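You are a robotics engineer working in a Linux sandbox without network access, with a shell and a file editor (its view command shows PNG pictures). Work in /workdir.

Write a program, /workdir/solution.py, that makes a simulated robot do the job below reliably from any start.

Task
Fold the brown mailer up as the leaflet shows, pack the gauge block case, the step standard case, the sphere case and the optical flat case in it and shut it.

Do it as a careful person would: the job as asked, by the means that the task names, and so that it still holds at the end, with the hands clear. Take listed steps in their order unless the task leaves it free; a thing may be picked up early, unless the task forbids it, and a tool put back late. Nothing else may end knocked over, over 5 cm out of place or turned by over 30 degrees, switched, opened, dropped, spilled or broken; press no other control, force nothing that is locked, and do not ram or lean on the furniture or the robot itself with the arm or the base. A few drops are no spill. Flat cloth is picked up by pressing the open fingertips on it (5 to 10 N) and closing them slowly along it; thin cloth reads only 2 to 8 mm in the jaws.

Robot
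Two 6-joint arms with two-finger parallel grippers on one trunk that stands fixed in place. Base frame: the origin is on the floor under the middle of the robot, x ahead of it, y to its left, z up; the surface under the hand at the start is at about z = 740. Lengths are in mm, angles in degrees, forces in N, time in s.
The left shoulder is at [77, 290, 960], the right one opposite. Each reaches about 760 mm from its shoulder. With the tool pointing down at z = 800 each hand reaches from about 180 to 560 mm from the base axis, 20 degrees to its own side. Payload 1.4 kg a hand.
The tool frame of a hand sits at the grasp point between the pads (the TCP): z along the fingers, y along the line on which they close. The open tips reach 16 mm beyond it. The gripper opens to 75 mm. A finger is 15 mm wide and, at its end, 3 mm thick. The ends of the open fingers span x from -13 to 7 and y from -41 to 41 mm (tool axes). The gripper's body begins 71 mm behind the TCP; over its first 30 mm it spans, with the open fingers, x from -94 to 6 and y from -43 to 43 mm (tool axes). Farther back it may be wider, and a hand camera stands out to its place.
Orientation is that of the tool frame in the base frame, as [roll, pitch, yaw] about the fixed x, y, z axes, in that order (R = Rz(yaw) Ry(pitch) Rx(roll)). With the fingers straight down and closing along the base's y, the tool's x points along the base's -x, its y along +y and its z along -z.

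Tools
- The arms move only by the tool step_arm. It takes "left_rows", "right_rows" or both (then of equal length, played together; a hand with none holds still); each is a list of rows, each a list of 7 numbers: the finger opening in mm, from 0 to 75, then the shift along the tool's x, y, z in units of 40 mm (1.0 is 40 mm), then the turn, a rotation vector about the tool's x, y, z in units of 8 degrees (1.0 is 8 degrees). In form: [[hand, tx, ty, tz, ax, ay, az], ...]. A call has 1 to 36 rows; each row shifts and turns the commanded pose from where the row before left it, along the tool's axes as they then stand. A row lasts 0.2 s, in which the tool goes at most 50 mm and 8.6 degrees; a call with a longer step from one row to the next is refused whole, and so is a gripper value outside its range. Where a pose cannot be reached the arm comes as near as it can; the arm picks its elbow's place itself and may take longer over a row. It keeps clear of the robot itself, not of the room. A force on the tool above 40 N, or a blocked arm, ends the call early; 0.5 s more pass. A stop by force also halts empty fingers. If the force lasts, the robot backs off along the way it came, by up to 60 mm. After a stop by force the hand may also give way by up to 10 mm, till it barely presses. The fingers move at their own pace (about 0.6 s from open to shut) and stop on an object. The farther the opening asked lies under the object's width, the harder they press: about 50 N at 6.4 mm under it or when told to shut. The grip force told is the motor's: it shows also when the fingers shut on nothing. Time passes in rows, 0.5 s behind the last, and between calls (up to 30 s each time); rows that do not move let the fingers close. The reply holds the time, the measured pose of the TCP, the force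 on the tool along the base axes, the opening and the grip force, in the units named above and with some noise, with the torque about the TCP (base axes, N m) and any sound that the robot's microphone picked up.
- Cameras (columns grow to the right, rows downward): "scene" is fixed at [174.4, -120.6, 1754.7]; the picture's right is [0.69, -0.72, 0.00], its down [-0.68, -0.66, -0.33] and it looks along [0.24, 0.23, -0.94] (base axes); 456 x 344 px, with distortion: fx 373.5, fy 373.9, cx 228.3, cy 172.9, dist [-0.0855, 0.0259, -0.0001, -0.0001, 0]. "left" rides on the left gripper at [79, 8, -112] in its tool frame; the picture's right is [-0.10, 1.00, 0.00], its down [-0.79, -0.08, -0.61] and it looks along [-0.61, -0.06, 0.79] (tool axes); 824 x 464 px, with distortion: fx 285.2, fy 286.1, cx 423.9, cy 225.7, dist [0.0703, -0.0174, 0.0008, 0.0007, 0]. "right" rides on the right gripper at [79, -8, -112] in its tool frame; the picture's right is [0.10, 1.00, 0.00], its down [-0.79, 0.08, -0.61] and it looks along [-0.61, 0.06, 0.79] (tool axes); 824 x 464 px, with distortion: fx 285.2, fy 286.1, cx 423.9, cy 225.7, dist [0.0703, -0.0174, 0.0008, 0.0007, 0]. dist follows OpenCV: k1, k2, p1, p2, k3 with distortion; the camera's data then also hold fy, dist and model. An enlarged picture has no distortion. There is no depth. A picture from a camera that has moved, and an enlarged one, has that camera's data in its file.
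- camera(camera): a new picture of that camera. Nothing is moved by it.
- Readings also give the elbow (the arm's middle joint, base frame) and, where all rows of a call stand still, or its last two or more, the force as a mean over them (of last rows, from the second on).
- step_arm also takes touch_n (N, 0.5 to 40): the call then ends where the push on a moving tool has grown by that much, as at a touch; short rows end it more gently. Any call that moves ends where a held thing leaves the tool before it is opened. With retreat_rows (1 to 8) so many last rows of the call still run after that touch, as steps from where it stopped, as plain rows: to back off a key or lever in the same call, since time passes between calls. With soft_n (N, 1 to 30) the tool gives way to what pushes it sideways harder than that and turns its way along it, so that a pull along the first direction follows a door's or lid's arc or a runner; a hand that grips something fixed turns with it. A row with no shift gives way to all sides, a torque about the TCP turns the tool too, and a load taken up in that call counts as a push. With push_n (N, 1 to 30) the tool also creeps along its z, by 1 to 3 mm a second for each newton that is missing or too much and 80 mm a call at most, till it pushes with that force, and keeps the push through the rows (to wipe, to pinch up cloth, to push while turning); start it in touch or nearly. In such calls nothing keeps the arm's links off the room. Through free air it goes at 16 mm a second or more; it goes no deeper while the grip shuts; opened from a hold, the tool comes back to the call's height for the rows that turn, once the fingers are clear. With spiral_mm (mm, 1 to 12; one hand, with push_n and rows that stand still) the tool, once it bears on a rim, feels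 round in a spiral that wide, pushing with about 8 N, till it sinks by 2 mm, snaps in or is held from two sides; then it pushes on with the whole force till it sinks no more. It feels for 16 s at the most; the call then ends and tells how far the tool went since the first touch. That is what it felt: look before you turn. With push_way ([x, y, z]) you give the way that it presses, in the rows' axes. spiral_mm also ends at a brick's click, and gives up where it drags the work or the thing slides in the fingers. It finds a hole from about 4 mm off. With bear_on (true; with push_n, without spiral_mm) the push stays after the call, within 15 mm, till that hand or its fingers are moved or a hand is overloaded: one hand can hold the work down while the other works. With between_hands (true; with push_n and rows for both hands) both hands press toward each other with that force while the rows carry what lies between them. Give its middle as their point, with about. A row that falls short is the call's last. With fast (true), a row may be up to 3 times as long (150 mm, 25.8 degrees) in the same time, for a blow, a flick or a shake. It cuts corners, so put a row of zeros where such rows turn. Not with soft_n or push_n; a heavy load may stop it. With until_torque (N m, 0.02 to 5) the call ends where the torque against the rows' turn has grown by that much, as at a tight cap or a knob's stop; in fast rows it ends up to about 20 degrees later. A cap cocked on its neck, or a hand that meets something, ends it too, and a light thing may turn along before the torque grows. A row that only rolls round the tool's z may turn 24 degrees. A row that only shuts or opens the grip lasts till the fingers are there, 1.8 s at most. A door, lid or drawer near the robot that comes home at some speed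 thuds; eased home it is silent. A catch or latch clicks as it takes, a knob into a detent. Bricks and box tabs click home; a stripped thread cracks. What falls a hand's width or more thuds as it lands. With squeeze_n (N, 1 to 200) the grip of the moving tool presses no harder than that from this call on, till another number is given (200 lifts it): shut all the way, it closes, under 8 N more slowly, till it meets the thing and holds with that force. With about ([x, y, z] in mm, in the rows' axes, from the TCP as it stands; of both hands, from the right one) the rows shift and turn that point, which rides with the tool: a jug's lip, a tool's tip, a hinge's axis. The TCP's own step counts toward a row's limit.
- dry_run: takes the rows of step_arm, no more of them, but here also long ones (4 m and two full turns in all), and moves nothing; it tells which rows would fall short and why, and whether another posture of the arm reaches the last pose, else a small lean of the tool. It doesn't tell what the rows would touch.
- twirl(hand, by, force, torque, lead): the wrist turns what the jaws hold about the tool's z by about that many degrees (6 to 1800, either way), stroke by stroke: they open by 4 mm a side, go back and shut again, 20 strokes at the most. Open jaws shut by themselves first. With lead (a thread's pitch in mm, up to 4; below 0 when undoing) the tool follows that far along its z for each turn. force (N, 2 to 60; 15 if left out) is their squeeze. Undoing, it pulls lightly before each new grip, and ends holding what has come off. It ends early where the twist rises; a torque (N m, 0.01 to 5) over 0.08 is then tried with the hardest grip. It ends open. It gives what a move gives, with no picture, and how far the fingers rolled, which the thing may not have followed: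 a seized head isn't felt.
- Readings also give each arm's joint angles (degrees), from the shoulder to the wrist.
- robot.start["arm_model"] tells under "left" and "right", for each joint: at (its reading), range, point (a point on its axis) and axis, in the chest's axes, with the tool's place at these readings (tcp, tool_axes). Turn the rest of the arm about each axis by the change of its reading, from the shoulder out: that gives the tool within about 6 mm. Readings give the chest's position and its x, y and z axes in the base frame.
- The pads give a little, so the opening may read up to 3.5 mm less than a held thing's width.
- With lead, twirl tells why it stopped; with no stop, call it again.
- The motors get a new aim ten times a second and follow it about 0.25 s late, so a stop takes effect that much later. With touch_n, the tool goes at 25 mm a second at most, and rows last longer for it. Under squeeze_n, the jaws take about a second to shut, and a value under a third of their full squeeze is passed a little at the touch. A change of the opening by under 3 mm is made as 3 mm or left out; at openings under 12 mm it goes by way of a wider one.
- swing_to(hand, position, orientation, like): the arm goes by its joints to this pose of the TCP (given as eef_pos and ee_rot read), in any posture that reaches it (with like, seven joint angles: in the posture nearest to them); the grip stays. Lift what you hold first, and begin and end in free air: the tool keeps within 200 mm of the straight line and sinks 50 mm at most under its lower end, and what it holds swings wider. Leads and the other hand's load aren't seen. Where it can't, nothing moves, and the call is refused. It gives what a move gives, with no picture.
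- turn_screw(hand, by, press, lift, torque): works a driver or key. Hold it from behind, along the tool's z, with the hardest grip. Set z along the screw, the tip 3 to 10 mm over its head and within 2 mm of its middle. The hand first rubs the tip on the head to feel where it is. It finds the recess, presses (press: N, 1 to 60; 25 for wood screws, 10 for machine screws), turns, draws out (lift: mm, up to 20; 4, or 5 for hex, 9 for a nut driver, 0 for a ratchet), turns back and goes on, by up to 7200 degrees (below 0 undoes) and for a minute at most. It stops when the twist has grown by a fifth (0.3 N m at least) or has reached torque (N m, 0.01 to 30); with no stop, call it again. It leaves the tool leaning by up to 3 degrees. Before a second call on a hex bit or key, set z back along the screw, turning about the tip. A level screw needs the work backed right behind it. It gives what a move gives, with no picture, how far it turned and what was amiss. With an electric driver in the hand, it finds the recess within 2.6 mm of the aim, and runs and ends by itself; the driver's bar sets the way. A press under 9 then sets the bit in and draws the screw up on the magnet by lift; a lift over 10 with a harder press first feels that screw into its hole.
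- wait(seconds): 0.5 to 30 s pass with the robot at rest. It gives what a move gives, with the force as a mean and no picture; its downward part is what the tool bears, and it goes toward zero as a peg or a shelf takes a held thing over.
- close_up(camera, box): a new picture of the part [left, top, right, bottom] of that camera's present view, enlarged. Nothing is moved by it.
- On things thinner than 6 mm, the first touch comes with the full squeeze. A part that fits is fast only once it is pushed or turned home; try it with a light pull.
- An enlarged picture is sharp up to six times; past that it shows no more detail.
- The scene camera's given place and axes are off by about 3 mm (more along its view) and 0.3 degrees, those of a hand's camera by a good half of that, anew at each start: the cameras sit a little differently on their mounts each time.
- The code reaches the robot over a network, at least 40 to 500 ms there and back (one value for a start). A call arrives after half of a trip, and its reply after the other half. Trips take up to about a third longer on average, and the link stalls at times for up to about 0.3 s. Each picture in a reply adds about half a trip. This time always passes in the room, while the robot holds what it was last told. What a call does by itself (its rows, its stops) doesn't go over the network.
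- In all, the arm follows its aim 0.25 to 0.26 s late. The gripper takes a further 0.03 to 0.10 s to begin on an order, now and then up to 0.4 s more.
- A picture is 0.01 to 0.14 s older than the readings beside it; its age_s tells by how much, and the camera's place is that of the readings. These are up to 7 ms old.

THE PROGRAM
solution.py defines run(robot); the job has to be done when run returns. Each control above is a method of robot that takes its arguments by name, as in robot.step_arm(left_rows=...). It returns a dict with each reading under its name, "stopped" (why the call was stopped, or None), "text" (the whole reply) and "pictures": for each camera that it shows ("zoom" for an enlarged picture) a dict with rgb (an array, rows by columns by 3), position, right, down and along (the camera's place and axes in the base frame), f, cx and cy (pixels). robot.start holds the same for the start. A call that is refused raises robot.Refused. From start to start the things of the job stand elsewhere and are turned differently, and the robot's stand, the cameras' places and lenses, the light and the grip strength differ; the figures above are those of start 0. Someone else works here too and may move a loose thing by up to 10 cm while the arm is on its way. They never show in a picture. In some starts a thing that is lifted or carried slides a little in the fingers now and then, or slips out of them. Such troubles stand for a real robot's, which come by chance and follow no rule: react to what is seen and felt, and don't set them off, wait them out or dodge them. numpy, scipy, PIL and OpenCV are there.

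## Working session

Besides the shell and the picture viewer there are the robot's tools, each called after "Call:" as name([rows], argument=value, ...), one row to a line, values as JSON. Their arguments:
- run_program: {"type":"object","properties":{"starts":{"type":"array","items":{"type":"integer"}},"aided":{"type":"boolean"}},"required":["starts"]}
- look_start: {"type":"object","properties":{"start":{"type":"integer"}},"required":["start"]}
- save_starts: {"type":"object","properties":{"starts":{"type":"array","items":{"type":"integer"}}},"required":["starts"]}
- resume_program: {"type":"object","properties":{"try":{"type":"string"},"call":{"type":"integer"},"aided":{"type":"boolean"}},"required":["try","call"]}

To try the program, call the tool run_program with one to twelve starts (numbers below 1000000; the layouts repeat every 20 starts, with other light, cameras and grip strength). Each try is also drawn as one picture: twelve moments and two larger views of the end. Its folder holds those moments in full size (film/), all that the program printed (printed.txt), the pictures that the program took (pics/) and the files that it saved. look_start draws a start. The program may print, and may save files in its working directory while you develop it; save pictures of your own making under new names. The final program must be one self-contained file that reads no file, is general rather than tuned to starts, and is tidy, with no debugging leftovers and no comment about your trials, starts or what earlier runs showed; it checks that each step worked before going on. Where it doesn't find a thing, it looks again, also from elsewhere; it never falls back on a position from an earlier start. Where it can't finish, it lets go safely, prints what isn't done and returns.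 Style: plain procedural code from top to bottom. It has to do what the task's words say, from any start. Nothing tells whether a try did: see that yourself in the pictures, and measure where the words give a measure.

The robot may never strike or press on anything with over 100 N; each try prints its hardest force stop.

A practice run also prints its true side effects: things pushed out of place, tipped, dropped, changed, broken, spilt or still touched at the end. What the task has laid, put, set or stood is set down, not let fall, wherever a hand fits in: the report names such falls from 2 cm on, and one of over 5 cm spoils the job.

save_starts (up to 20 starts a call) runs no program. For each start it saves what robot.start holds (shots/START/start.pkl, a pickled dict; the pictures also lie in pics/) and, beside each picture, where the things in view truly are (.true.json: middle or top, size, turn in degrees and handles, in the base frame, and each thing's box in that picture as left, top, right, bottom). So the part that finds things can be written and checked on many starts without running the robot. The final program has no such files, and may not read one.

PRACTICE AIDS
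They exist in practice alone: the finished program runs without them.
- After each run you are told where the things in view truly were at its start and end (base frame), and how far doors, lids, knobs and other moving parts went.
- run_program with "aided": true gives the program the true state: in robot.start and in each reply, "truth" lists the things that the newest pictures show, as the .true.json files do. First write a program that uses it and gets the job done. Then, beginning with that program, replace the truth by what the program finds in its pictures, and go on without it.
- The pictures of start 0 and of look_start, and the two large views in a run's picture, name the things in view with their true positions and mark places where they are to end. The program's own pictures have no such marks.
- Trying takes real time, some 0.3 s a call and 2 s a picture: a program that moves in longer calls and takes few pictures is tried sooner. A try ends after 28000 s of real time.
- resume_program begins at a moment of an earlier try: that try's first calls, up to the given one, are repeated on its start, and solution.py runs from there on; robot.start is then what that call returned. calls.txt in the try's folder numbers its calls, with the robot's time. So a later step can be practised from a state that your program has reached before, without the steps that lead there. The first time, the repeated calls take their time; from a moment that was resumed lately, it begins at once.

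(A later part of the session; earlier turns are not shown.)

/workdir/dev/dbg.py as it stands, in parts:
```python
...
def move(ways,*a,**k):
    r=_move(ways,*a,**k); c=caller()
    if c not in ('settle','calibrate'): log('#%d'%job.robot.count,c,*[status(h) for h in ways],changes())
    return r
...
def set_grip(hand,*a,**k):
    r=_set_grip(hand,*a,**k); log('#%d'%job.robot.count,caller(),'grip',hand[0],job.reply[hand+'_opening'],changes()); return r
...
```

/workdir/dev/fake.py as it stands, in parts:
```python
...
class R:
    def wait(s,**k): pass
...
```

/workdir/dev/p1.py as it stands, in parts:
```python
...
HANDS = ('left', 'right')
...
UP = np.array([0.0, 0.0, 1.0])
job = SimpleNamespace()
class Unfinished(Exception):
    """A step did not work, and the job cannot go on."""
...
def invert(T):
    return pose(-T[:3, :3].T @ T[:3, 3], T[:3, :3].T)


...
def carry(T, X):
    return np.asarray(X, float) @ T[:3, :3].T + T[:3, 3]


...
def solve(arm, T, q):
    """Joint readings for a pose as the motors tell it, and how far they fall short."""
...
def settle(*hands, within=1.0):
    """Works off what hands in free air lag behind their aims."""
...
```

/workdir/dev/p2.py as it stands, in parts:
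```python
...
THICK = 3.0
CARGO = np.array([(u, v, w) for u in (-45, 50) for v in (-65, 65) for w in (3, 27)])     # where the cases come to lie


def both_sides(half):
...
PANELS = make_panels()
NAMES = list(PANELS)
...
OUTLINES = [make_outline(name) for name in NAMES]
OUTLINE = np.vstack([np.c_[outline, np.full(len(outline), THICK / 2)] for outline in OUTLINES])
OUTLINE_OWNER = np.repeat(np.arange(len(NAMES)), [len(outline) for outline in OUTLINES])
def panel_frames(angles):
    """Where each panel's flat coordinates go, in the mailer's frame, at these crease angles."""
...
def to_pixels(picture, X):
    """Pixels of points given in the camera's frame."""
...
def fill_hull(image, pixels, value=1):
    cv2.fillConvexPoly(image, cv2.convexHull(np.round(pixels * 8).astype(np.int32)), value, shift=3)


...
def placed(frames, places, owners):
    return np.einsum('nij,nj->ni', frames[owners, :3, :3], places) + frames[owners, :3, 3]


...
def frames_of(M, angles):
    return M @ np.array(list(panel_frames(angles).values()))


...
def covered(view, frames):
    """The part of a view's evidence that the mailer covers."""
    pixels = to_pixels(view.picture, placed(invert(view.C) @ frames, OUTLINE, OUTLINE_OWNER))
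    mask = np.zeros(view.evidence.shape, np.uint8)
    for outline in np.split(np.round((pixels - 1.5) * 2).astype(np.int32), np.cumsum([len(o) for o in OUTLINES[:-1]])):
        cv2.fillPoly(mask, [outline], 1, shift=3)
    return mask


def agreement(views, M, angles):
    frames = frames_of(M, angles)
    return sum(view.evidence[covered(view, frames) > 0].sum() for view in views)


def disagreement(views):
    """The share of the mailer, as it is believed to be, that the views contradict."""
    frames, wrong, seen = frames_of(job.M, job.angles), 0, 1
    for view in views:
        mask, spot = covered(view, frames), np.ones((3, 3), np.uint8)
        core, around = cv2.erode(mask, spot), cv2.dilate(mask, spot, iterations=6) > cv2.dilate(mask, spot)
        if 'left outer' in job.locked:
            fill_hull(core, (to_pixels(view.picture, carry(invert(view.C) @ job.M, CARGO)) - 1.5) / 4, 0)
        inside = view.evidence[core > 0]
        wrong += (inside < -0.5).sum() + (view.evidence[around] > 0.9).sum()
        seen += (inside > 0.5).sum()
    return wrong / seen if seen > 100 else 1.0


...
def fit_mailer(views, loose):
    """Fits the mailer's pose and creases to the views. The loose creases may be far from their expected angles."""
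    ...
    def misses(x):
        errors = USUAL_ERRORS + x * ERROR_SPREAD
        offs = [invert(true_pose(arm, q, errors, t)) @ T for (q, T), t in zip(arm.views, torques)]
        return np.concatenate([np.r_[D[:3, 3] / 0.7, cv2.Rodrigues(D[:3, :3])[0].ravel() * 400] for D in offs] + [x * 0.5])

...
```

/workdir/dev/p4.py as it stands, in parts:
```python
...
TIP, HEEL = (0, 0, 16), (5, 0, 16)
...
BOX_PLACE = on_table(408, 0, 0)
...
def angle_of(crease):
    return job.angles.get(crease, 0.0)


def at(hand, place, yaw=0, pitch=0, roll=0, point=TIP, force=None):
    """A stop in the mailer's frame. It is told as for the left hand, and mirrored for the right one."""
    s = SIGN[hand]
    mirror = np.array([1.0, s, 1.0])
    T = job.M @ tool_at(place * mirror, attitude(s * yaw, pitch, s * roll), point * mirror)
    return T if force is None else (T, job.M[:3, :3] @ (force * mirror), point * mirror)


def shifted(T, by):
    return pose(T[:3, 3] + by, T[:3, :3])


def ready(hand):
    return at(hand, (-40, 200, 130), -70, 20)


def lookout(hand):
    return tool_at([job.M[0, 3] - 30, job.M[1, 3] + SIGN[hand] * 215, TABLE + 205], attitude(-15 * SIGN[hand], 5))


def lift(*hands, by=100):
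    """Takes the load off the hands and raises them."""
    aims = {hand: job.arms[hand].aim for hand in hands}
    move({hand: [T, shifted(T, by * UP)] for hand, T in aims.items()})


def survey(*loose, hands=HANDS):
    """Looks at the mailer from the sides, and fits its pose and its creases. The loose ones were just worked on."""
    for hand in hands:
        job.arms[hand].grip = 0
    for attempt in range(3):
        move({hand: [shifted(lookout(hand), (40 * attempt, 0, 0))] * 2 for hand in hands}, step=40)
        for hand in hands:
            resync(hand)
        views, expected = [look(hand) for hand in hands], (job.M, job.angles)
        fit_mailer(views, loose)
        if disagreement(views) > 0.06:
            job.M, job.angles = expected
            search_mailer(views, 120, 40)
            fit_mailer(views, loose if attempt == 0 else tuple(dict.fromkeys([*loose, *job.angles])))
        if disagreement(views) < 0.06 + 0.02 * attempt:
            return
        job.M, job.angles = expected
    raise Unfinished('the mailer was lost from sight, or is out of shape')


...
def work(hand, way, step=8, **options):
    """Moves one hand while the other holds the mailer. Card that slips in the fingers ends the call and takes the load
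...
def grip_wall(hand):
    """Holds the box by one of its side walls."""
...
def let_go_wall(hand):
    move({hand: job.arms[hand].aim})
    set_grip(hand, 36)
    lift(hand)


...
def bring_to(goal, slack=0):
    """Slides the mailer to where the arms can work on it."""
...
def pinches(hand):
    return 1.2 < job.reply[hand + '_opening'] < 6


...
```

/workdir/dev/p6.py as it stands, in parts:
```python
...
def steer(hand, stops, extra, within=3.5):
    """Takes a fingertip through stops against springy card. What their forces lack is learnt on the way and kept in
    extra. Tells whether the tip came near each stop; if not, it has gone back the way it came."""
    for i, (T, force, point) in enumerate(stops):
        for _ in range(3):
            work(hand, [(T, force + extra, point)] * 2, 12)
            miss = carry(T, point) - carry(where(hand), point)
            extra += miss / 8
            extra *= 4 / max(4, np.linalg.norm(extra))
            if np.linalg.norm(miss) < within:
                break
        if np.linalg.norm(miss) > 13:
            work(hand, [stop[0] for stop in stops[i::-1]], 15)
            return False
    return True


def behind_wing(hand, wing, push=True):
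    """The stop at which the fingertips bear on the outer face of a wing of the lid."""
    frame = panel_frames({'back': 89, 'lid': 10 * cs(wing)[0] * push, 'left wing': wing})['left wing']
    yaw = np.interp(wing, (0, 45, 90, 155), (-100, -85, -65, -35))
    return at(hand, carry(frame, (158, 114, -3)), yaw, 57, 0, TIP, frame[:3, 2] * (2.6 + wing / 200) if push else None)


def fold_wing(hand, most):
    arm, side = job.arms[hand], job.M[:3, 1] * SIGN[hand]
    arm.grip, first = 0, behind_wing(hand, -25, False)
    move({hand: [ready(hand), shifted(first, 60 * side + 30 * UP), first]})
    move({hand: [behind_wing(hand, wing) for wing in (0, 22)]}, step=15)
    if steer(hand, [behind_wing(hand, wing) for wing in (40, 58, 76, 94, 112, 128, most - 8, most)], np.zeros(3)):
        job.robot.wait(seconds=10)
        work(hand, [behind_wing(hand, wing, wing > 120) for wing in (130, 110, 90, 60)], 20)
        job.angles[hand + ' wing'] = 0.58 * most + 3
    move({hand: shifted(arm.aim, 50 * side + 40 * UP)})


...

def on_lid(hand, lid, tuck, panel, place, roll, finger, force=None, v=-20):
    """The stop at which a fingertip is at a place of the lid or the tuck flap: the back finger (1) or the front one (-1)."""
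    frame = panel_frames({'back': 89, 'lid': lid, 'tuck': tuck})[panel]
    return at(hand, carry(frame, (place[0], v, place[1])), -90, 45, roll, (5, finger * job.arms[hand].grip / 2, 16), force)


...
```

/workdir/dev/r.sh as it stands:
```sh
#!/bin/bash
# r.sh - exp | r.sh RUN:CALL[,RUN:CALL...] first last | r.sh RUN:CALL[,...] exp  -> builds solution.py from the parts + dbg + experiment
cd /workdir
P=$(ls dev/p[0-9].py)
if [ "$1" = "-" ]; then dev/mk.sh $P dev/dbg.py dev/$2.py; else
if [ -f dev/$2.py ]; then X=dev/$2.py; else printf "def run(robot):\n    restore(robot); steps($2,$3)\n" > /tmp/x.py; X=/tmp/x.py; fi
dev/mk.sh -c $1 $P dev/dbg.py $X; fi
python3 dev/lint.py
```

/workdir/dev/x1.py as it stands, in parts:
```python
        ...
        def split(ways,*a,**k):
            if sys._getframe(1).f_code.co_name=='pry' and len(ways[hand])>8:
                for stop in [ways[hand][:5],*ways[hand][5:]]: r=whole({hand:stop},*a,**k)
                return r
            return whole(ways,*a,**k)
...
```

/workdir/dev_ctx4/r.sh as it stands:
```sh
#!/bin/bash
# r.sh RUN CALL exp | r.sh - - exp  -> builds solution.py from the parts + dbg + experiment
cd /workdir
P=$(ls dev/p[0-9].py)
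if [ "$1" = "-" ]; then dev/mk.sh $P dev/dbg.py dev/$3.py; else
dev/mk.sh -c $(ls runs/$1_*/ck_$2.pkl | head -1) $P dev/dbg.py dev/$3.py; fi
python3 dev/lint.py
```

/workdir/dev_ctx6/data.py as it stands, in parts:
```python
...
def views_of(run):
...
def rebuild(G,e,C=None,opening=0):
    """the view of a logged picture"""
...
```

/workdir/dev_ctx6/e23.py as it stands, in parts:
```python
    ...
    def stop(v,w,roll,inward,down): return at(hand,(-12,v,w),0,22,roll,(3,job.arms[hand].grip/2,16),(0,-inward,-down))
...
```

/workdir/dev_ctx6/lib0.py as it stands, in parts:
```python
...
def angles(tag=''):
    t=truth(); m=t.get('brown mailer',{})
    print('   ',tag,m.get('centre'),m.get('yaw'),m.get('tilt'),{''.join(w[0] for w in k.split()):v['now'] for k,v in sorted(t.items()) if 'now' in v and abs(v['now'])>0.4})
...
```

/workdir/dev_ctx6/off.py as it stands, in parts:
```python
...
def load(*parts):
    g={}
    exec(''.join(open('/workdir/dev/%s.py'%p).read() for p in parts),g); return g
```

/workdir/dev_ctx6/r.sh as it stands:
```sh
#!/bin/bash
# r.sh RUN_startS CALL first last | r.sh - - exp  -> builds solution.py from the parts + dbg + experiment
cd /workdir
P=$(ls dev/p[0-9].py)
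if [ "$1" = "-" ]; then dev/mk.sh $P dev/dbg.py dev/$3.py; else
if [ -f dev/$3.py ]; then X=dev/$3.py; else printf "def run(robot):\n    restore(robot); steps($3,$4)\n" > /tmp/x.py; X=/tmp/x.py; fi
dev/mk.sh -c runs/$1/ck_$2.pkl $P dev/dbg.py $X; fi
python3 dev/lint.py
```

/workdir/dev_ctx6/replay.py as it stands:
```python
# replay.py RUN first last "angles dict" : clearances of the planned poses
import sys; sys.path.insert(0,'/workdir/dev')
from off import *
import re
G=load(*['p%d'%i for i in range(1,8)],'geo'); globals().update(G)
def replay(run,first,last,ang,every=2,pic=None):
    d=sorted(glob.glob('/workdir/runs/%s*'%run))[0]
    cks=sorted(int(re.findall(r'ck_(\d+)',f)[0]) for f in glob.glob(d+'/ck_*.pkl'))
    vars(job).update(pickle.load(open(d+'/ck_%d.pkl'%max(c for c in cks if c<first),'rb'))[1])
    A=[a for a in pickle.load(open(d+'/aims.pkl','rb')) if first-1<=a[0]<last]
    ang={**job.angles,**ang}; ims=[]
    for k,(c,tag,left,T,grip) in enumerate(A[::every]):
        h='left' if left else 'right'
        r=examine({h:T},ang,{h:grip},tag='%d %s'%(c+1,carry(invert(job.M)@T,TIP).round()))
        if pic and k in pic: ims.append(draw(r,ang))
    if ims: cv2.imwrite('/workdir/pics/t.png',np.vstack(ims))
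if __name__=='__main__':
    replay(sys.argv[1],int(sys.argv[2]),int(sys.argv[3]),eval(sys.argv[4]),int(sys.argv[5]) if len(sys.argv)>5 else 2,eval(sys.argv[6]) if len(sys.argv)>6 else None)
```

View /workdir/pics/t.png

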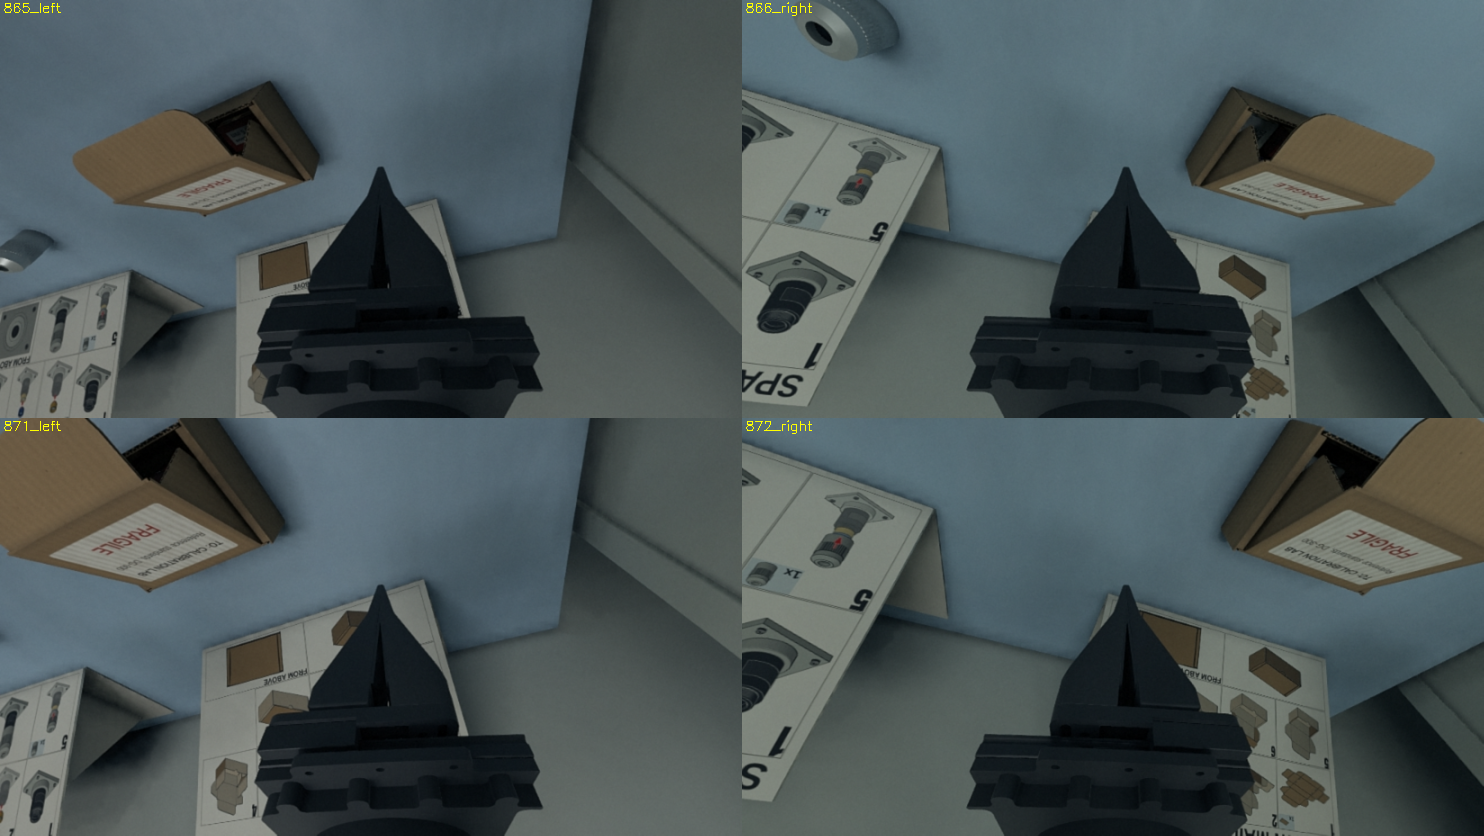

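```bash
cd /workdir
python3 - <<'E'
import re
s=open('dev/p2.py').read()
s=s.replace('''CARGO = np.array([(u, v, w) for u in (-45, 50) for v in (-65, 65) for w in (3, 27)])     # where the cases come to lie
''','''CARGO = np.array([(u, v, w) for u in (-45, 50) for v in (-65, 65) for w in (3, 27)])     # where the cases come to lie
LABEL = np.array([(u, v, 0) for u in (128, 202) for v in (-58, 58)])                     # white, on the lid's outer face
''')
s=s.replace('''    """The part of a view's evidence that the mailer covers."""
    pixels = to_pixels(view.picture, placed(invert(view.C) @ frames, OUTLINE, OUTLINE_OWNER))
    mask = np.zeros(view.evidence.shape, np.uint8)
    for outline in np.split(np.round((pixels - 1.5) * 2).astype(np.int32), np.cumsum([len(o) for o in OUTLINES[:-1]])):
        cv2.fillPoly(mask, [outline], 1, shift=3)
    return mask
''','''    """The part of a view's evidence that the mailer covers: with its card (1) or its label (2)."""
    frames = invert(view.C) @ frames
    pixels, lid = to_pixels(view.picture, placed(frames, OUTLINE, OUTLINE_OWNER)), frames[NAMES.index('lid')]
    mask = np.zeros(view.evidence.shape, np.uint8)
    for outline in np.split(np.round((pixels - 1.5) * 2).astype(np.int32), np.cumsum([len(o) for o in OUTLINES[:-1]])):
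        cv2.fillPoly(mask, [outline], 1, shift=3)
    if invert(lid)[2, 3] < 0:
        fill_hull(mask, (to_pixels(view.picture, carry(lid, LABEL)) - 1.5) / 4, 2)
    return mask
''')
s=s.replace("view.evidence[covered(view, frames) > 0].sum()","view.evidence[covered(view, frames) == 1].sum()")
s=s.replace('''        core, around = cv2.erode(mask, spot), cv2.dilate(mask, spot, iterations=6) > cv2.dilate(mask, spot)
''','''        core, around = cv2.erode(mask % 2, spot), (cv2.dilate(mask, spot, iterations=6) > 0) & (cv2.dilate(mask, spot) == 0)
''')
open('dev/p2.py','w').write(s)
s=open('dev/p4.py').read()
s=s.replace('''    for attempt in range(3):
        move({hand: [shifted(lookout(hand), (40 * attempt, 0, 0))] * 2 for hand in hands}, step=40)''','''    for attempt, offset in enumerate(((0, 0, 0), (-30, 0, 15), (20, 0, 30))):
        move({hand: [shifted(lookout(hand), offset)] * 2 for hand in hands}, step=40)''')
open('dev/p4.py','w').write(s)
s=open('dev/p6.py').read()
i=s.index('def on_lid(')
s=s[:i]+'''def on_lid(hand, lid, tuck, panel, place, roll, finger, force=None, pitch=45):
    """The stop at which a fingertip is at a place of the lid or the tuck flap: the back finger (1) or the front one (-1)."""
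    frame = panel_frames({'back': 89, 'lid': lid, 'tuck': tuck})[panel]
    return at(hand, carry(frame, place), -90, pitch, roll, (5, finger * job.arms[hand].grip / 2, 16), force)


def tuck_force(lid, tuck, place, moments):
    """The force at a place of the tuck flap that puts these moments on the lid's crease and on its own."""
    frames = panel_frames({'back': 89, 'lid': lid, 'tuck': tuck})
    levers = [carry(frames['tuck'], place) - carry(frames[name], (*PANELS[name][1], THICK / 2)) for name in ('lid', 'tuck')]
    back, up = np.linalg.solve([(-w, u) for u, _, w in levers], moments)
    return np.array([back, 0, up])


def crease_tuck(hand):
    """Pinches the tuck flap and folds it forward. Then the upper finger alone presses it on, well past square."""
    arm, rest, extra = job.arms[hand], angle_of('tuck'), np.zeros(3)

    def pinched(lid, tuck, along=248):
        return on_lid(hand, lid, tuck, 'tuck', (along, 34, 1.5), lid + tuck, 0, pitch=50)

    def pressed(tuck, roll, moment, along=248):
        place = (along, 34, 1.5 * (arm.grip == 0))
        return on_lid(hand, -6, tuck, 'tuck', place, roll, 1, tuck_force(-6, tuck, place, (-moment / 5, moment)), 50)

    arm.grip = 50
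    move({hand: ready(hand)}, step=40)
    move({hand: [pinched(angle_of('lid'), rest, along) for along in (300, 248)]})
    set_grip(hand, 0, squeeze_n=200)
    if pinches(hand):
        work(hand, [*[pinched(-tuck / 14, tuck) for tuck in (20, 40, 60, 75) if tuck > rest], pressed(85, 79, 140)], 12)
        for tuck, roll, arm.grip in ((94, 76, 13), (106, 73, 20), (116, 70, 26), (124, 70, 30)):
            steer(hand, [pressed(tuck, roll, 150)], extra)
        job.robot.wait(seconds=10)
        work(hand, [pressed(100, 68, 80), pressed(80, 64, 20), pressed(55, 60, 0)], 12)
        job.angles['tuck'] = 70
    set_grip(hand, 40)
    move({hand: shifted(arm.aim, -55 * arm.aim[:3, 2])})


def fold_tuck():
    for _ in range(4):
        if angle_of('tuck') > 58:
            return
        bring_to(BOX_PLACE, 6)
        grip_wall('left')
        crease_tuck('right')
        let_go_wall('left')
        survey('lid', 'tuck')
    if angle_of('tuck') < 50:
        raise Unfinished('the tuck flap does not stay folded')


def hold_rim(hand):
    """Holds the box down by the top of a side wall, clear of the lid."""
    def spot(w, force=None):
        return at(hand, (-20, 84, w), 0, 25, -32, HEEL, force)

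    job.arms[hand].grip = 0
    move({hand: [spot(130), spot(80), spot(68)]})
    settle(hand)
    move({hand: [spot(61.5, (0, 0, -f)) for f in (0, 2)]}, step=3)
    job.hold = spot(61.5, (0, 0, -16))
    move({hand: job.hold}, step=12)


def lower_lid(hand):
    """Swings the lid down by the tuck flap, which is held bent till its end is behind the front wall, and presses it home."""
    arm, extra = job.arms[hand], np.zeros(3)
    lid_rest, tuck_rest = max(0, angle_of('lid') + angle_of('back') - 89), angle_of('tuck')

    def on_tuck(lid, tuck):
        place, roll = (249.5, -20, 0), np.interp(lid, (12, 25, 38, 50, 62, 70), (-6, 2, 10, 22, 32, 39))
        moments = 140 * np.clip(((lid - lid_rest) / 24, (tuck - tuck_rest + 14) / (132 - tuck_rest)), (-0.5, 0), 1)
        return on_lid(hand, lid, tuck, 'tuck', place, roll, -1, tuck_force(lid, tuck, place, moments))

    def on_top(lid, roll, force):
        return on_lid(hand, lid, 0, 'lid', (189, -20, 0), roll, 1, np.array([0, 0, -force]))

    arm.grip, first, low = 50, None, min(lid_rest, 42)
    first = on_tuck(lid_rest, tuck_rest - 25)[0]
    move({hand: [ready(hand), shifted(first, 40 * UP), first]})
    states = [(lid_rest, tuck_rest), (low, max(88, tuck_rest + 8)), (low + 3, 101), (low + 8, 110)]
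    if not steer(hand, [on_tuck(*state) for state in states + [(lid, 113) for lid in (22, 36, 50) if lid > low + 8]], extra):
        return
    arm.grip = 43
    work(hand, [(T, force + extra, point) for T, force, point in (on_tuck(62, 113), on_tuck(70, 106))])
    work(hand, [on_top(72, 35, 2), on_top(74, 0, 2.5)])
    work(hand, on_top(90, 0, 3))
    work(hand, on_top(90, 0, 8))
    job.robot.wait(seconds=10)
    work(hand, [on_top(90, 0, 0), on_top(80, 0, 0), on_top(50, 0, 0)])
    job.angles.update(lid=90, tuck=88)


def shut_lid():
    for _ in range(4):
        bring_to(BOX_PLACE, 6)
        hold_rim('right')
        lower_lid('left')
        lift('left', by=60)
        lift('right', by=40)
        survey('lid', 'tuck')
        if angle_of('lid') + angle_of('back') > 175:
            return
    raise Unfinished('the lid is not shut')
'''
s=s.replace("arm.grip, first, low = 50, None, min(lid_rest, 42)","arm.grip, low = 50, min(lid_rest, 42)")
open('dev/p6.py','w').write(s)
E
cat > /tmp/b.py <<'E'
import sys; sys.path.insert(0,'/workdir/dev')
from replay import *
from data import views_of,rebuild
L=views_of('072_start7'); vars(job).update(pickle.load(open('runs/072_start7/ck_759.pkl','rb'))[1])
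E=[e for e in L if e['count'] in (799,800)]; V=[rebuild(G,e) for e in E]
job.angles.update(lid=90,tuck=88); fit_mailer(V,('lid','tuck')); print(job.angles,disagreement(V))
ims=[]
for v in V:
    im=(v.picture['rgb'][...,::-1]*1.5).clip(0,255).astype(np.uint8); m=cv2.resize(covered(v,frames_of(job.M,job.angles)),None,fx=4,fy=4,interpolation=0)
    for k in (1,2): cv2.drawContours(im,cv2.findContours((m>=k).astype(np.uint8),cv2.RETR_LIST,cv2.CHAIN_APPROX_NONE)[0],-1,(0,255,0),1)
    ims.append(im)
cv2.imwrite('pics/t.png',np.hstack(ims))
E
python3 /tmp/b.py; grep -n "=====\|FIT" runs/072_start7/log.txt | cut -c1-200 | head -12
```

```text
{'left front ear': 90, 'left back ear': 90, 'left outer': 90, 'left top': 82, 'left inner': 98, 'right front ear': 90, 'right back ear': 90, 'right outer': 90, 'right top': 82, 'right inner': 98, 'lid': np.float64(51.07276693432782), 'tuck': np.float64(43.76832150829654), 'right wing': np.float64(88.76680841821678), 'left wing': np.float64(90.99479141919328), 'back': np.float64(92.86849153524449), 'front': np.float64(89.5399072061603)} 0.0
1:===== 12 the wings call 648
28:#677 FIT (408.2,1.0,0.3) true(403,-1,1) dis 0.016 Lwin=95~1[91] lid=-4~1 back=92~0 front=89~0 0.6s
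52:#703 FIT (409.1,2.3,0.8) true(404,-1,1) dis 0.017 Rwin=95~1[91] lid=-5~0 Lwin=95~1[91] back=92~0 front=89~0 0.6s
53:===== 13 the tuck flap call 703
68:#720 FIT (410.8,2.9,1.2) true(405,0,1) dis 0.045 lid=-5~1 tuck=46~0[44] Rwin=94~1[91] Lwin=95~1[91] back=92~0 front=89~0 0.6s
69:===== 14 shutting the lid call 720
105:#759 FIT (411.0,3.5,1.1) true(405,0,1) dis 0.001 lid=21~0[23] tuck=47~0[49] Rwin=92~1[91] Lwin=94~1[91] back=93~0 front=89~0 0.7s
142:#800 FIT (410.5,3.1,1.0) true(404,0,1) dis 0.168 lid=51~0[53] tuck=44~0[42] Rwin=89~4[91] Lwin=91~4[91] back=93~0 front=90~3 0.6s
143:#800 FIT (410.4,3.1,1.0) true(404,0,1) dis 0.168 lid=51~0[53] tuck=44~0[42] Rwin=89~4[91] Lwin=91~4[91] back=93~0 front=90~3 0.5s
145:#803 FIT (409.8,3.1,1.0) true(404,0,1) dis 0.156 lid=52~0[53] tuck=44~0[42] Rwin=89~4[91] Lwin=92~4[91] back=92~0 front=88~0 0.6s
146:#803 FIT (410.5,3.3,1.0) true(404,0,1) dis 0.154 lid=52~0[53] tuck=44~0[42] Rwin=66~10[91] Lwin=75~9[91] back=93~0 front=88~0 1.0s
148:#806 FIT (362.4,2.8,1.4) true(404,0,1) dis 0.253 lid=24~1[53] tuck=108~1[42] Rwin=92~4[91] Lwin=94~4[91] back=94~0 front=94~0 0.4s
```

View /workdir/pics/t.png

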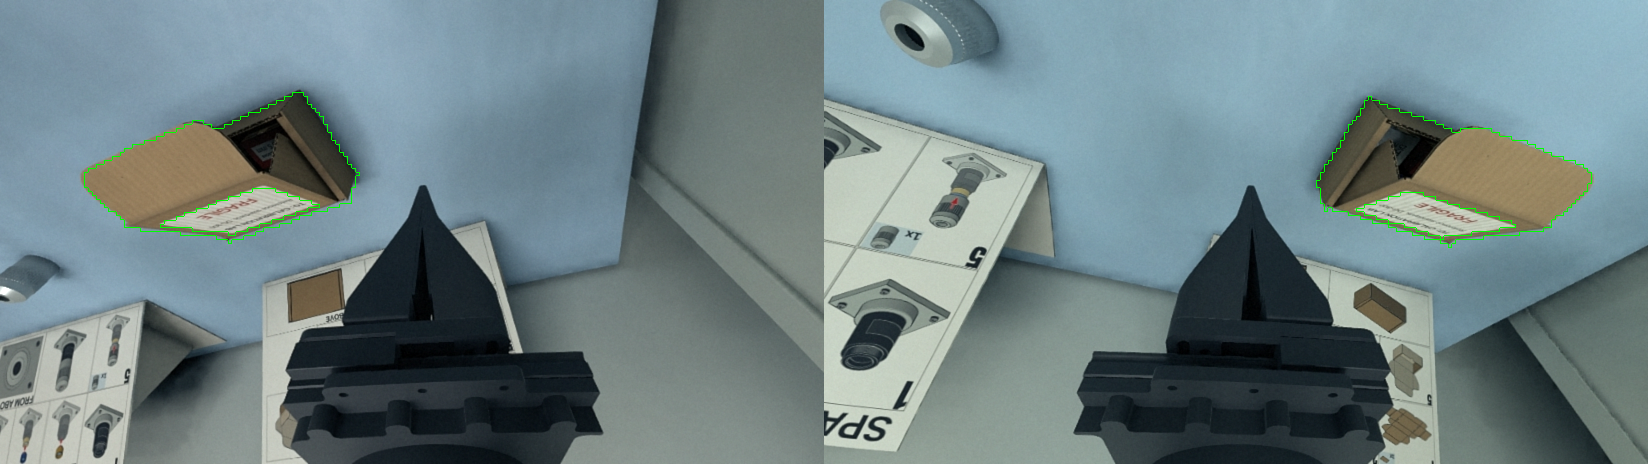

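```bash
cd /workdir; dev/r.sh 072_start7:703 13 14
```

```text
built 1866 lines
```

```bash
cd /workdir; python3 - <<'E'
s=open('dev/p6.py').read()
s=s.replace('''def on_lid(hand,''','''def lid_angle():
    """How far the lid has come down, told as for an upright back wall."""
    return angle_of('lid') + angle_of('back') - 89


def on_lid(hand,''')
s=s.replace("pinched(angle_of('lid'), rest, along)","pinched(lid_angle(), rest, along)")
s=s.replace("max(0, angle_of('lid') + angle_of('back') - 89)","max(0, lid_angle())")
s=s.replace("if angle_of('lid') + angle_of('back') > 175:","if lid_angle() > 86:")
open('dev/p6.py','w').write(s)
E
dev/r.sh 072_start7:703 13 14
```

```text
built 1871 lines
```

Call:
resume_program(try="072_start7", call=703, aided=true)

```text
start 7: the program ran to its end; ended at 1427 s after 53 calls; force stops 0; side effects: cal box lid is still touched; cal box flap is still touched; picture: runs/073_start7/film.png
truly, at the start (base frame, mm): brown mailer middle [309.0, 15.0, 741.0], turned -68.0 degrees; gauge block case middle [275.0, 268.0, 750.0], turned -159.0 degrees; brown mailer inside top [312.0, 16.0, 743.0], turned -68.0 degrees; step standard case middle [410.0, 301.0, 749.0], turned -40.0 degrees; sphere case middle [494.0, -179.0, 752.0], turned 74.0 degrees; optical flat case middle [297.0, -245.0, 749.0], turned 89.0 degrees; brown mailer left back ear middle [343.0, 146.0, 741.0], turned to 0.0 degrees (shut 90.0, open 0.0); brown mailer right front ear middle [274.0, -117.0, 741.0], turned to -0.0 degrees (shut 90.0, open 0.0); brown mailer right outer wall middle [353.0, -94.0, 741.0], turned to -0.0 degrees (shut 90.0, open 0.0); brown mailer right wall top middle [365.0, -124.0, 741.0], turned to 0.0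 degrees (shut 90.0, open 0.0); brown mailer left lid wing middle [424.0, 168.0, 741.0], turned to 0.0 degrees (shut 90.0, open 0.0); brown mailer right inner wall middle [377.0, -153.0, 741.0], turned to 0.0 degrees (shut 90.0, open 0.0); brown mailer left outer wall middle [264.0, 124.0, 741.0], turned to -0.0 degrees (shut 90.0, open 0.0); brown mailer left wall top middle [252.0, 153.0, 741.0], turned to 0.0 degrees (shut 90.0, open 0.0); brown mailer back wall middle [386.0, 46.0, 741.0], turned to -0.0 degrees (shut 90.0, open 0.0); brown mailer left inner wall middle [240.0, 183.0, 741.0], turned to 0.0 degrees (shut 90.0, open 0.0)
truly, at the end (base frame, mm): brown mailer middle [296.0, 232.0, 862.0], turned -15.0 degrees; gauge block case middle [291.0, 196.0, 854.0], turned -15.0 degrees; brown mailer inside top [298.0, 234.0, 865.0], turned -15.0 degrees; step standard case middle [316.0, 223.0, 859.0], turned -15.0 degrees; sphere case middle [350.0, 213.0, 835.0], turned 165.0 degrees; optical flat case middle [330.0, 186.0, 823.0], turned -15.0 degrees; brown mailer tuck flap middle [396.0, 215.0, 998.0], turned to 117.6 degrees (shut 90.0, open 0.0); brown mailer lid middle [378.0, 241.0, 965.0], turned to -25.3 degrees (shut 90.0, open 0.0); brown mailer right lid wing middle [433.0, 204.0, 920.0], turned to 90.3 degrees (shut 90.0, open 0.0); brown mailer left lid wing middle [314.0, 236.0, 1012.0], turned to 90.9 degrees (shut 90.0, open 0.0); brown mailer back wall middle [334.0, 261.0, 902.0], turned to 88.0 degrees (shut 90.0, open 0.0); brown mailer right wall top middle [386.0, 183.0, 854.0], turned to 82.5 degrees (shut 90.0, open 0.0); brown mailer left wall top middle [254.0, 218.0, 956.0], turned to 81.2 degrees (shut 90.0, open 0.0); brown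 mailer right inner wall middle [372.0, 199.0, 835.0], turned to 97.9 degrees (shut 90.0, open 0.0); brown mailer right outer wall middle [376.0, 198.0, 831.0], turned to 89.6 degrees (shut 90.0, open 0.0); brown mailer left outer wall middle [239.0, 234.0, 937.0], turned to 89.6 degrees (shut 90.0, open 0.0)
truly, parts that move: brown mailer left back ear turns from 90 (shut) to 0 (open) degrees: 0 at the start, 0 to 90 on the way, 89.5 at the end; brown mailer right front ear turns from 90 (shut) to 0 (open) degrees: -0 at the start, -0 to -0 on the way, -0 at the end; brown mailer right outer wall turns from 90 (shut) to 0 (open) degrees: -0 at the start, -0 to 90.3 on the way, 89.6 at the end; brown mailer right wall top turns from 90 (shut) to 0 (open) degrees: 0 at the start, 0 to 82.5 on the way, 82.5 at the end; brown mailer left lid wing turns from 90 (shut) to 0 (open) degrees: 0 at the start, -0.1 to 154.1 on the way, 90.9 at the end; brown mailer right inner wall turns from 90 (shut) to 0 (open) degrees: 0 at the start, 0 to 99 on the way, 97.9 at the end; brown mailer left outer wall turns from 90 (shut) to 0 (open) degrees: -0 at the start, -0 to 90.4 on the way, 89.6 at the end; brown mailer left wall top turns from 90 (shut) to 0 (open) degrees: 0 at the start, 0 to 81.4 on the way, 81.2 at the end
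FAILED 756 the mailer was lost from sight, or is out of shape 13@703 14@726
```

```bash
cd /workdir; cut -c1-200 runs/073_start7/log.txt
```

```text
===== 13 the tuck flap call 703
#704 grip_wall l(-26,83,43) e(1,-2,1) F(1,-1,-1) o36.0 back=89 M(404,-1,1,1) front=90 ga(386,28,13,1) Lbaear=90 Linn=98 Lout=90 Ltop=81 Lwin=91 op(384,-37,12,1) Rinn=98 Rtop=81 sp(432,-34,15,-179) st(
#705 grip_wall grip l 8.8 
#706 grip_wall l(-28,83,42) e(-1,-2,-0) F(-1,1,-11) o8.8 
#707 crease_tuck r(-40,-198,132) e(0,2,2) F(-1,0,-0) o49.7 Rwin=91
#708 crease_tuck r(63,-29,201) e(1,1,2) F(-2,0,-1) o49.7 
#709 crease_tuck grip r 2.1 lid=-2
#710 crease_tuck r(37,-33,167) e(-0,1,-3) F(1,-1,-5) o2.1 lid=-6 tuck=86
#711 crease_tuck r(36,-34,167) e(0,-0,1) F(2,1,-4) o13.6 lid=-2 tuck=82
#712 crease_tuck r(38,-34,167) e(1,-0,7) F(0,0,-7) o21.0 
#713 crease_tuck r(37,-33,164) e(1,1,5) F(1,1,-7) o21.0 tuck=88
#714 crease_tuck r(37,-34,158) e(0,-0,-2) F(1,1,-6) o21.0 tuck=105
#715 crease_tuck r(37,-34,153) e(-1,0,-2) F(1,1,-6) o26.2 tuck=120
#716 crease_tuck r(39,-34,149) e(-0,-0,-1) F(1,1,-5) o30.8 tuck=127
#718 crease_tuck r(45,-33,188) e(-1,1,3) F(1,-0,1) o30.4 tuck=75
#719 crease_tuck grip r 40.2 
#720 crease_tuck r(16,-73,207) e(1,3,4) F(-2,-1,2) o40.2 
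#721 let_go_wall l(-27,84,42) e(-0,-1,-0) F(1,-1,1) o8.8 
#722 let_go_wall grip l 35.7 
#723 lift l(-27,83,143) e(0,-2,1) F(-0,-1,2) o35.7 tuck=67
#724 survey l(-31,215,204) e(1,-1,-0) F(0,1,0) o0.0 r(-34,-229,206) e(1,2,1) F(1,-1,0) o0.0 Rout=90
#726 FIT (410.2,2.0,1.0) true(405,0,1) dis 0.049 lid=-4~0 tuck=66~0[67] Rwin=95~1[91] Lwin=96~1[91] back=92~0 front=89~0 0.7s
===== 14 shutting the lid call 726
#727 hold_rim r(-18,-95,63) e(2,2,3) F(1,-0,1) o0.0 Rbaear=90
#731 hold_rim r(-19,-85,61) e(1,-1,-0) F(2,0,-3) o0.0 
#732 hold_rim r(-20,-85,61) e(-0,-1,-1) F(-1,-2,-15) o0.0 
#733 lower_lid l(63,-21,189) e(1,-1,1) F(-2,-0,0) o50.4 
#734 lower_lid l(30,-20,176) e(3,-0,-3) F(-2,-0,-0) o50.4 lid=1 tuck=69
#735 lower_lid l(29,-20,176) e(1,0,-3) F(2,-1,0) o50.4 
#736 lower_lid l(27,-21,167) e(3,-1,0) F(-0,1,-1) o50.4 tuck=85
#737 lower_lid l(18,-20,157) e(-1,-0,-1) F(-1,0,-2) o50.4 lid=3 tuck=104
#738 lower_lid l(11,-19,147) e(-1,1,-3) F(-0,0,-1) o50.4 tuck=115
#739 lower_lid l(4,-19,130) e(11,1,-5) F(-2,-0,1) o48.3 lid=0
#740 lower_lid l(3,-19,131) e(10,1,-5) F(-2,-1,1) o48.3 
#741 lower_lid l(2,-19,131) e(9,1,-5) F(-2,1,0) o48.3 
#742 lower_lid l(-10,-20,121) e(14,0,3) F(-3,1,-0) o48.3 back=91 lid=9
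#743 lower_lid l(-10,-20,120) e(14,0,2) F(-2,-2,-2) o48.3 
#744 lower_lid l(-10,-20,121) e(14,-0,3) F(-4,-0,-2) o48.3 
#745 lower_lid l(21,-21,146) e(-7,-1,-34) F(2,3,10) o48.3 back=89 M(405,2,6,1 t3) ga(387,30,19,1 t3) lid=-10 op(385,-36,15,1 t3) sp(433,-33,19,-179 t3) st(434,30,19,0 t3)
#746 lift l(26,-17,216) e(-2,3,-23) F(-0,1,2) o48.3 back=87 M(433,7,63,1 t21) ga(397,33,63,1 t21) lid=-27 op(398,-32,59,1 t21) sp(431,-31,74,-179 t21) st(431,31,75,1 t21)
#747 lift r(-21,-87,99) e(-1,-3,-3) F(-1,1,1) o0.0 M(431,6,69,1 t18) ga(395,32,70,1 t18) lid=-25 op(396,-33,67,1 t18) sp(429,-32,80,-179 t18) st(429,30,80,1 t18)
#748 survey l(-33,192,201) e(5,-1,-4) F(0,0,2) o47.9 r(-40,-215,205) e(-1,0,1) F(3,1,1) o0.0 M(271,234,95,75 t44) ga(267,197,86,75 t44) op(304,187,55,75 t44) sp(326,214,67,-105 t44) st(291,225,92,75 t
#750 FIT (406.9,8.6,18.0) true(271,234,75) dis 1.000 lid=-4~30[-26] tuck=66~30[117] Rwin=95~4[90] Lwin=96~4[91] back=92~4[88] front=89~4 0.8s
#750 FIT (643.8,211.1,-16.5) true(271,234,75) dis 1.000 lid=-4~30[-26] tuck=66~30[117] Rwin=95~4[90] Lwin=96~4[91] back=99~2[88] front=89~4 0.4s
#751 survey l(-62,192,217) e(6,-1,-3) F(-0,-0,2) o47.9 r(-69,-216,222) e(-1,-1,3) F(-1,-0,-0) o0.0 M(243,233,111,75 t43) ga(239,197,102,75 t43) op(277,187,71,75 t43) sp(297,214,83,-105 t43) st(263,225
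#753 FIT (410.3,0.1,1.2) true(243,233,75) dis 1.000 lid=-4~30[-25] tuck=66~30[118] Rwin=95~4[90] Lwin=96~4[91] back=92~4[88] front=89~4 0.6s
#753 FIT (314.3,254.6,-66.4) true(243,233,75) dis 0.280 lid=-6~12[-25] tuck=7~13[118] Rwin=95~30[90] Lwin=96~30[91] back=89~7[88] front=89~30 0.8s
#754 survey l(-11,191,230) e(7,-1,-5) F(1,-0,3) o47.9 r(-19,-217,236) e(-1,-1,2) F(1,0,0) o0.0 M(295,232,123,75 t43) ga(291,196,114,75 t43) op(329,186,84,75 t43) sp(350,213,96,-105 t43) st(315,224,119
#756 FIT (555.4,123.2,56.3) true(296,232,75) dis 2.712 lid=-14~26[-25] tuck=66~30[118] Rwin=96~3[90] Lwin=96~4[91] back=94~3[88] front=92~2 0.7s
#756 FIT (621.8,185.7,-21.0) true(296,232,75) dis 2.817 lid=29~1[-25] tuck=66~30[118] Rwin=134~18[90] Lwin=96~30[91] back=92~1[88] front=89~30 0.7s
```

View /workdir/runs/073_start7/film.png

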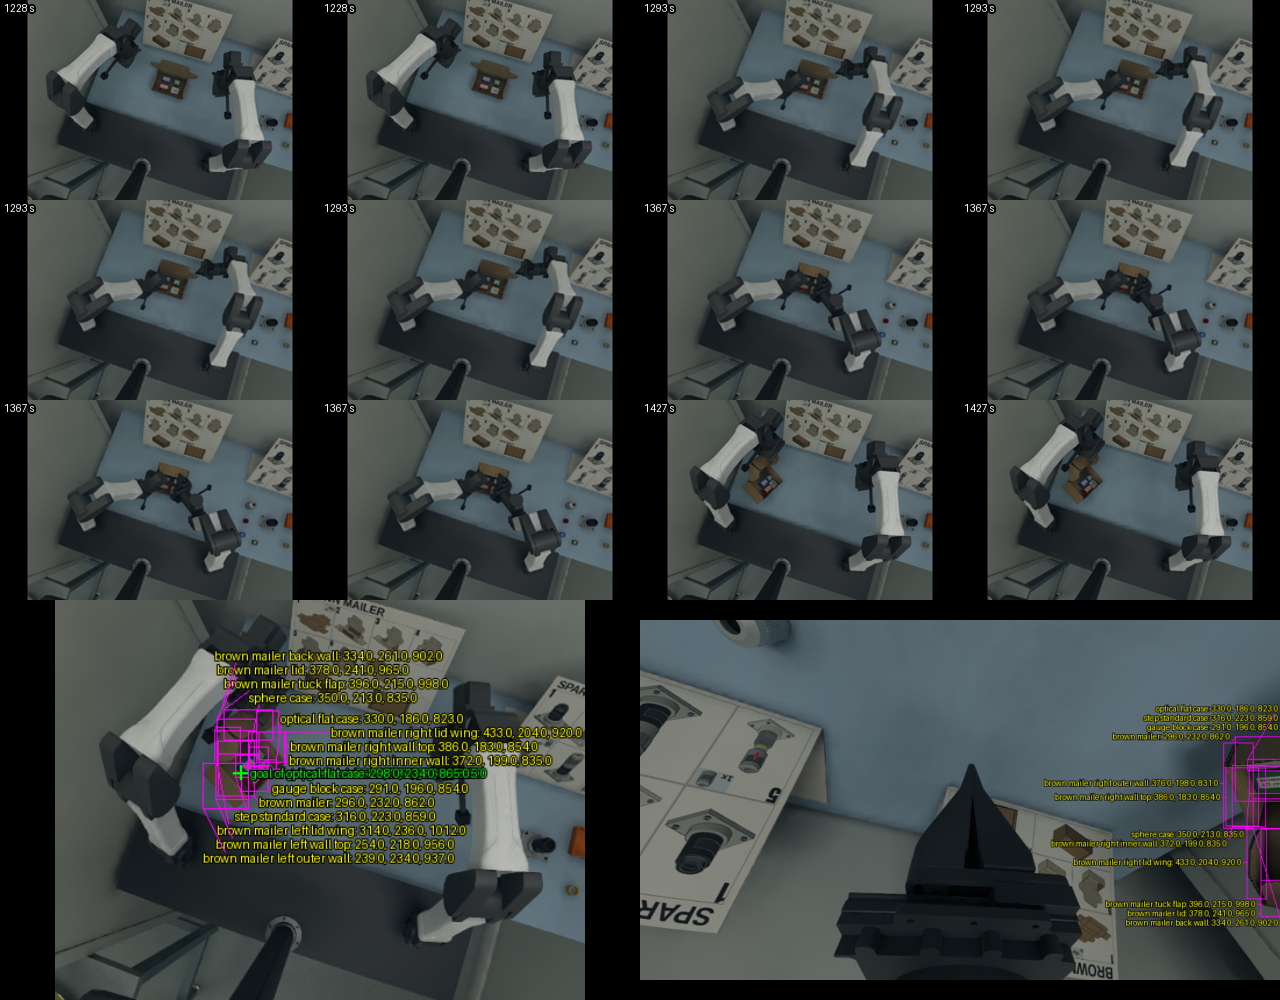

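```bash
cd /workdir; python3 - <<'E'
s=open('dev/p6.py').read()
i=s.index('def lower_lid('); j=s.index('def shut_lid(')
s=s[:i]+'''def lower_lid(hand):
    """Straddles the corner of the lid and the tuck flap, so that the back finger swings the lid down while the front one
    holds the flap bent till its end is behind the front wall. Then the back finger presses the lid home."""
    arm, extra, lid_rest, tuck_rest = job.arms[hand], np.zeros(3), max(0, lid_angle()), angle_of('tuck')

    def astride(lid, tuck):
        moments = 140 * np.clip(((lid - lid_rest) / 24, (tuck - tuck_rest + 14) / (132 - tuck_rest)), (-0.5, 0), 1)
        return on_lid(hand, lid, tuck, 'tuck', (251, -20, 0), max(-14, lid - 30), -1, tuck_force(lid, tuck, (251, 0, 0), moments))

    def on_top(lid, roll, force):
        return on_lid(hand, lid, 0, 'lid', (185, -20, 0), roll, 1, np.array([0, 0, -force]))

    arm.grip, low = 52, min(lid_rest, 42)
    first = astride(lid_rest, tuck_rest - 25)[0]
    move({hand: [ready(hand), shifted(first, 40 * UP), first]})
    bent = steer(hand, [astride(lid_rest, tuck_rest), astride(low, max(88, tuck_rest + 8)), astride(low + 1, 99)], extra)
    arm.grip = 38
    if bent and steer(hand, [astride(low + 3, 103), astride(low + 9, 112),
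                             *[astride(lid, 116) for lid in (22, 36, 49, 61) if lid > low + 9]], extra):
        work(hand, astride(70, 112))
        arm.grip = 52
        work(hand, [on_top(72, 35, 2), on_top(74, 0, 2.5)])
        work(hand, on_top(90, 0, 3))
        work(hand, on_top(90, 0, 8))
        job.robot.wait(seconds=10)
        work(hand, [on_top(90, 0, 0), on_top(80, 0, 0)])
        job.angles.update(lid=90, tuck=88)
    set_grip(hand, 75)
    move({hand: shifted(arm.aim, -70 * arm.aim[:3, 2])})


'''+s[j:]
s=s.replace('''        lift('left', by=60)
        lift('right', by=40)
''','''        lift(*HANDS, by=40)
''')
s=s.replace('''    extra. Tells whether the tip came near each stop; if not, it has gone back the way it came."""
    for i, (T, force, point) in enumerate(stops):''','''    extra. Tells whether the tip came near each stop; it ends at the first that it misses."""
    for T, force, point in stops:''')
s=s.replace('''            work(hand, [stop[0] for stop in stops[i::-1]], 15)
''','')
s=s.replace('''    if steer(hand, [behind_wing(hand, wing) for wing in (40, 58, 76, 94, 112, 128, most - 8, most)], np.zeros(3)):
        job.robot.wait(seconds=10)
        work(hand, [behind_wing(hand, wing, wing > 120) for wing in (130, 110, 90, 60)], 20)
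        job.angles[hand + ' wing'] = 0.58 * most + 3
''','''    if steer(hand, [behind_wing(hand, wing) for wing in (40, 58, 76, 94, 112, 128, most - 8, most)], np.zeros(3)):
        job.robot.wait(seconds=10)
        work(hand, [behind_wing(hand, wing, wing > 120) for wing in (130, 110, 90)], 20)
        job.angles[hand + ' wing'] = 0.58 * most + 3
    work(hand, behind_wing(hand, 60, False), 20)
''')
open('dev/p6.py','w').write(s)
E
dev/r.sh 073_start7:726 14 14
```

```text
built 1872 lines
```

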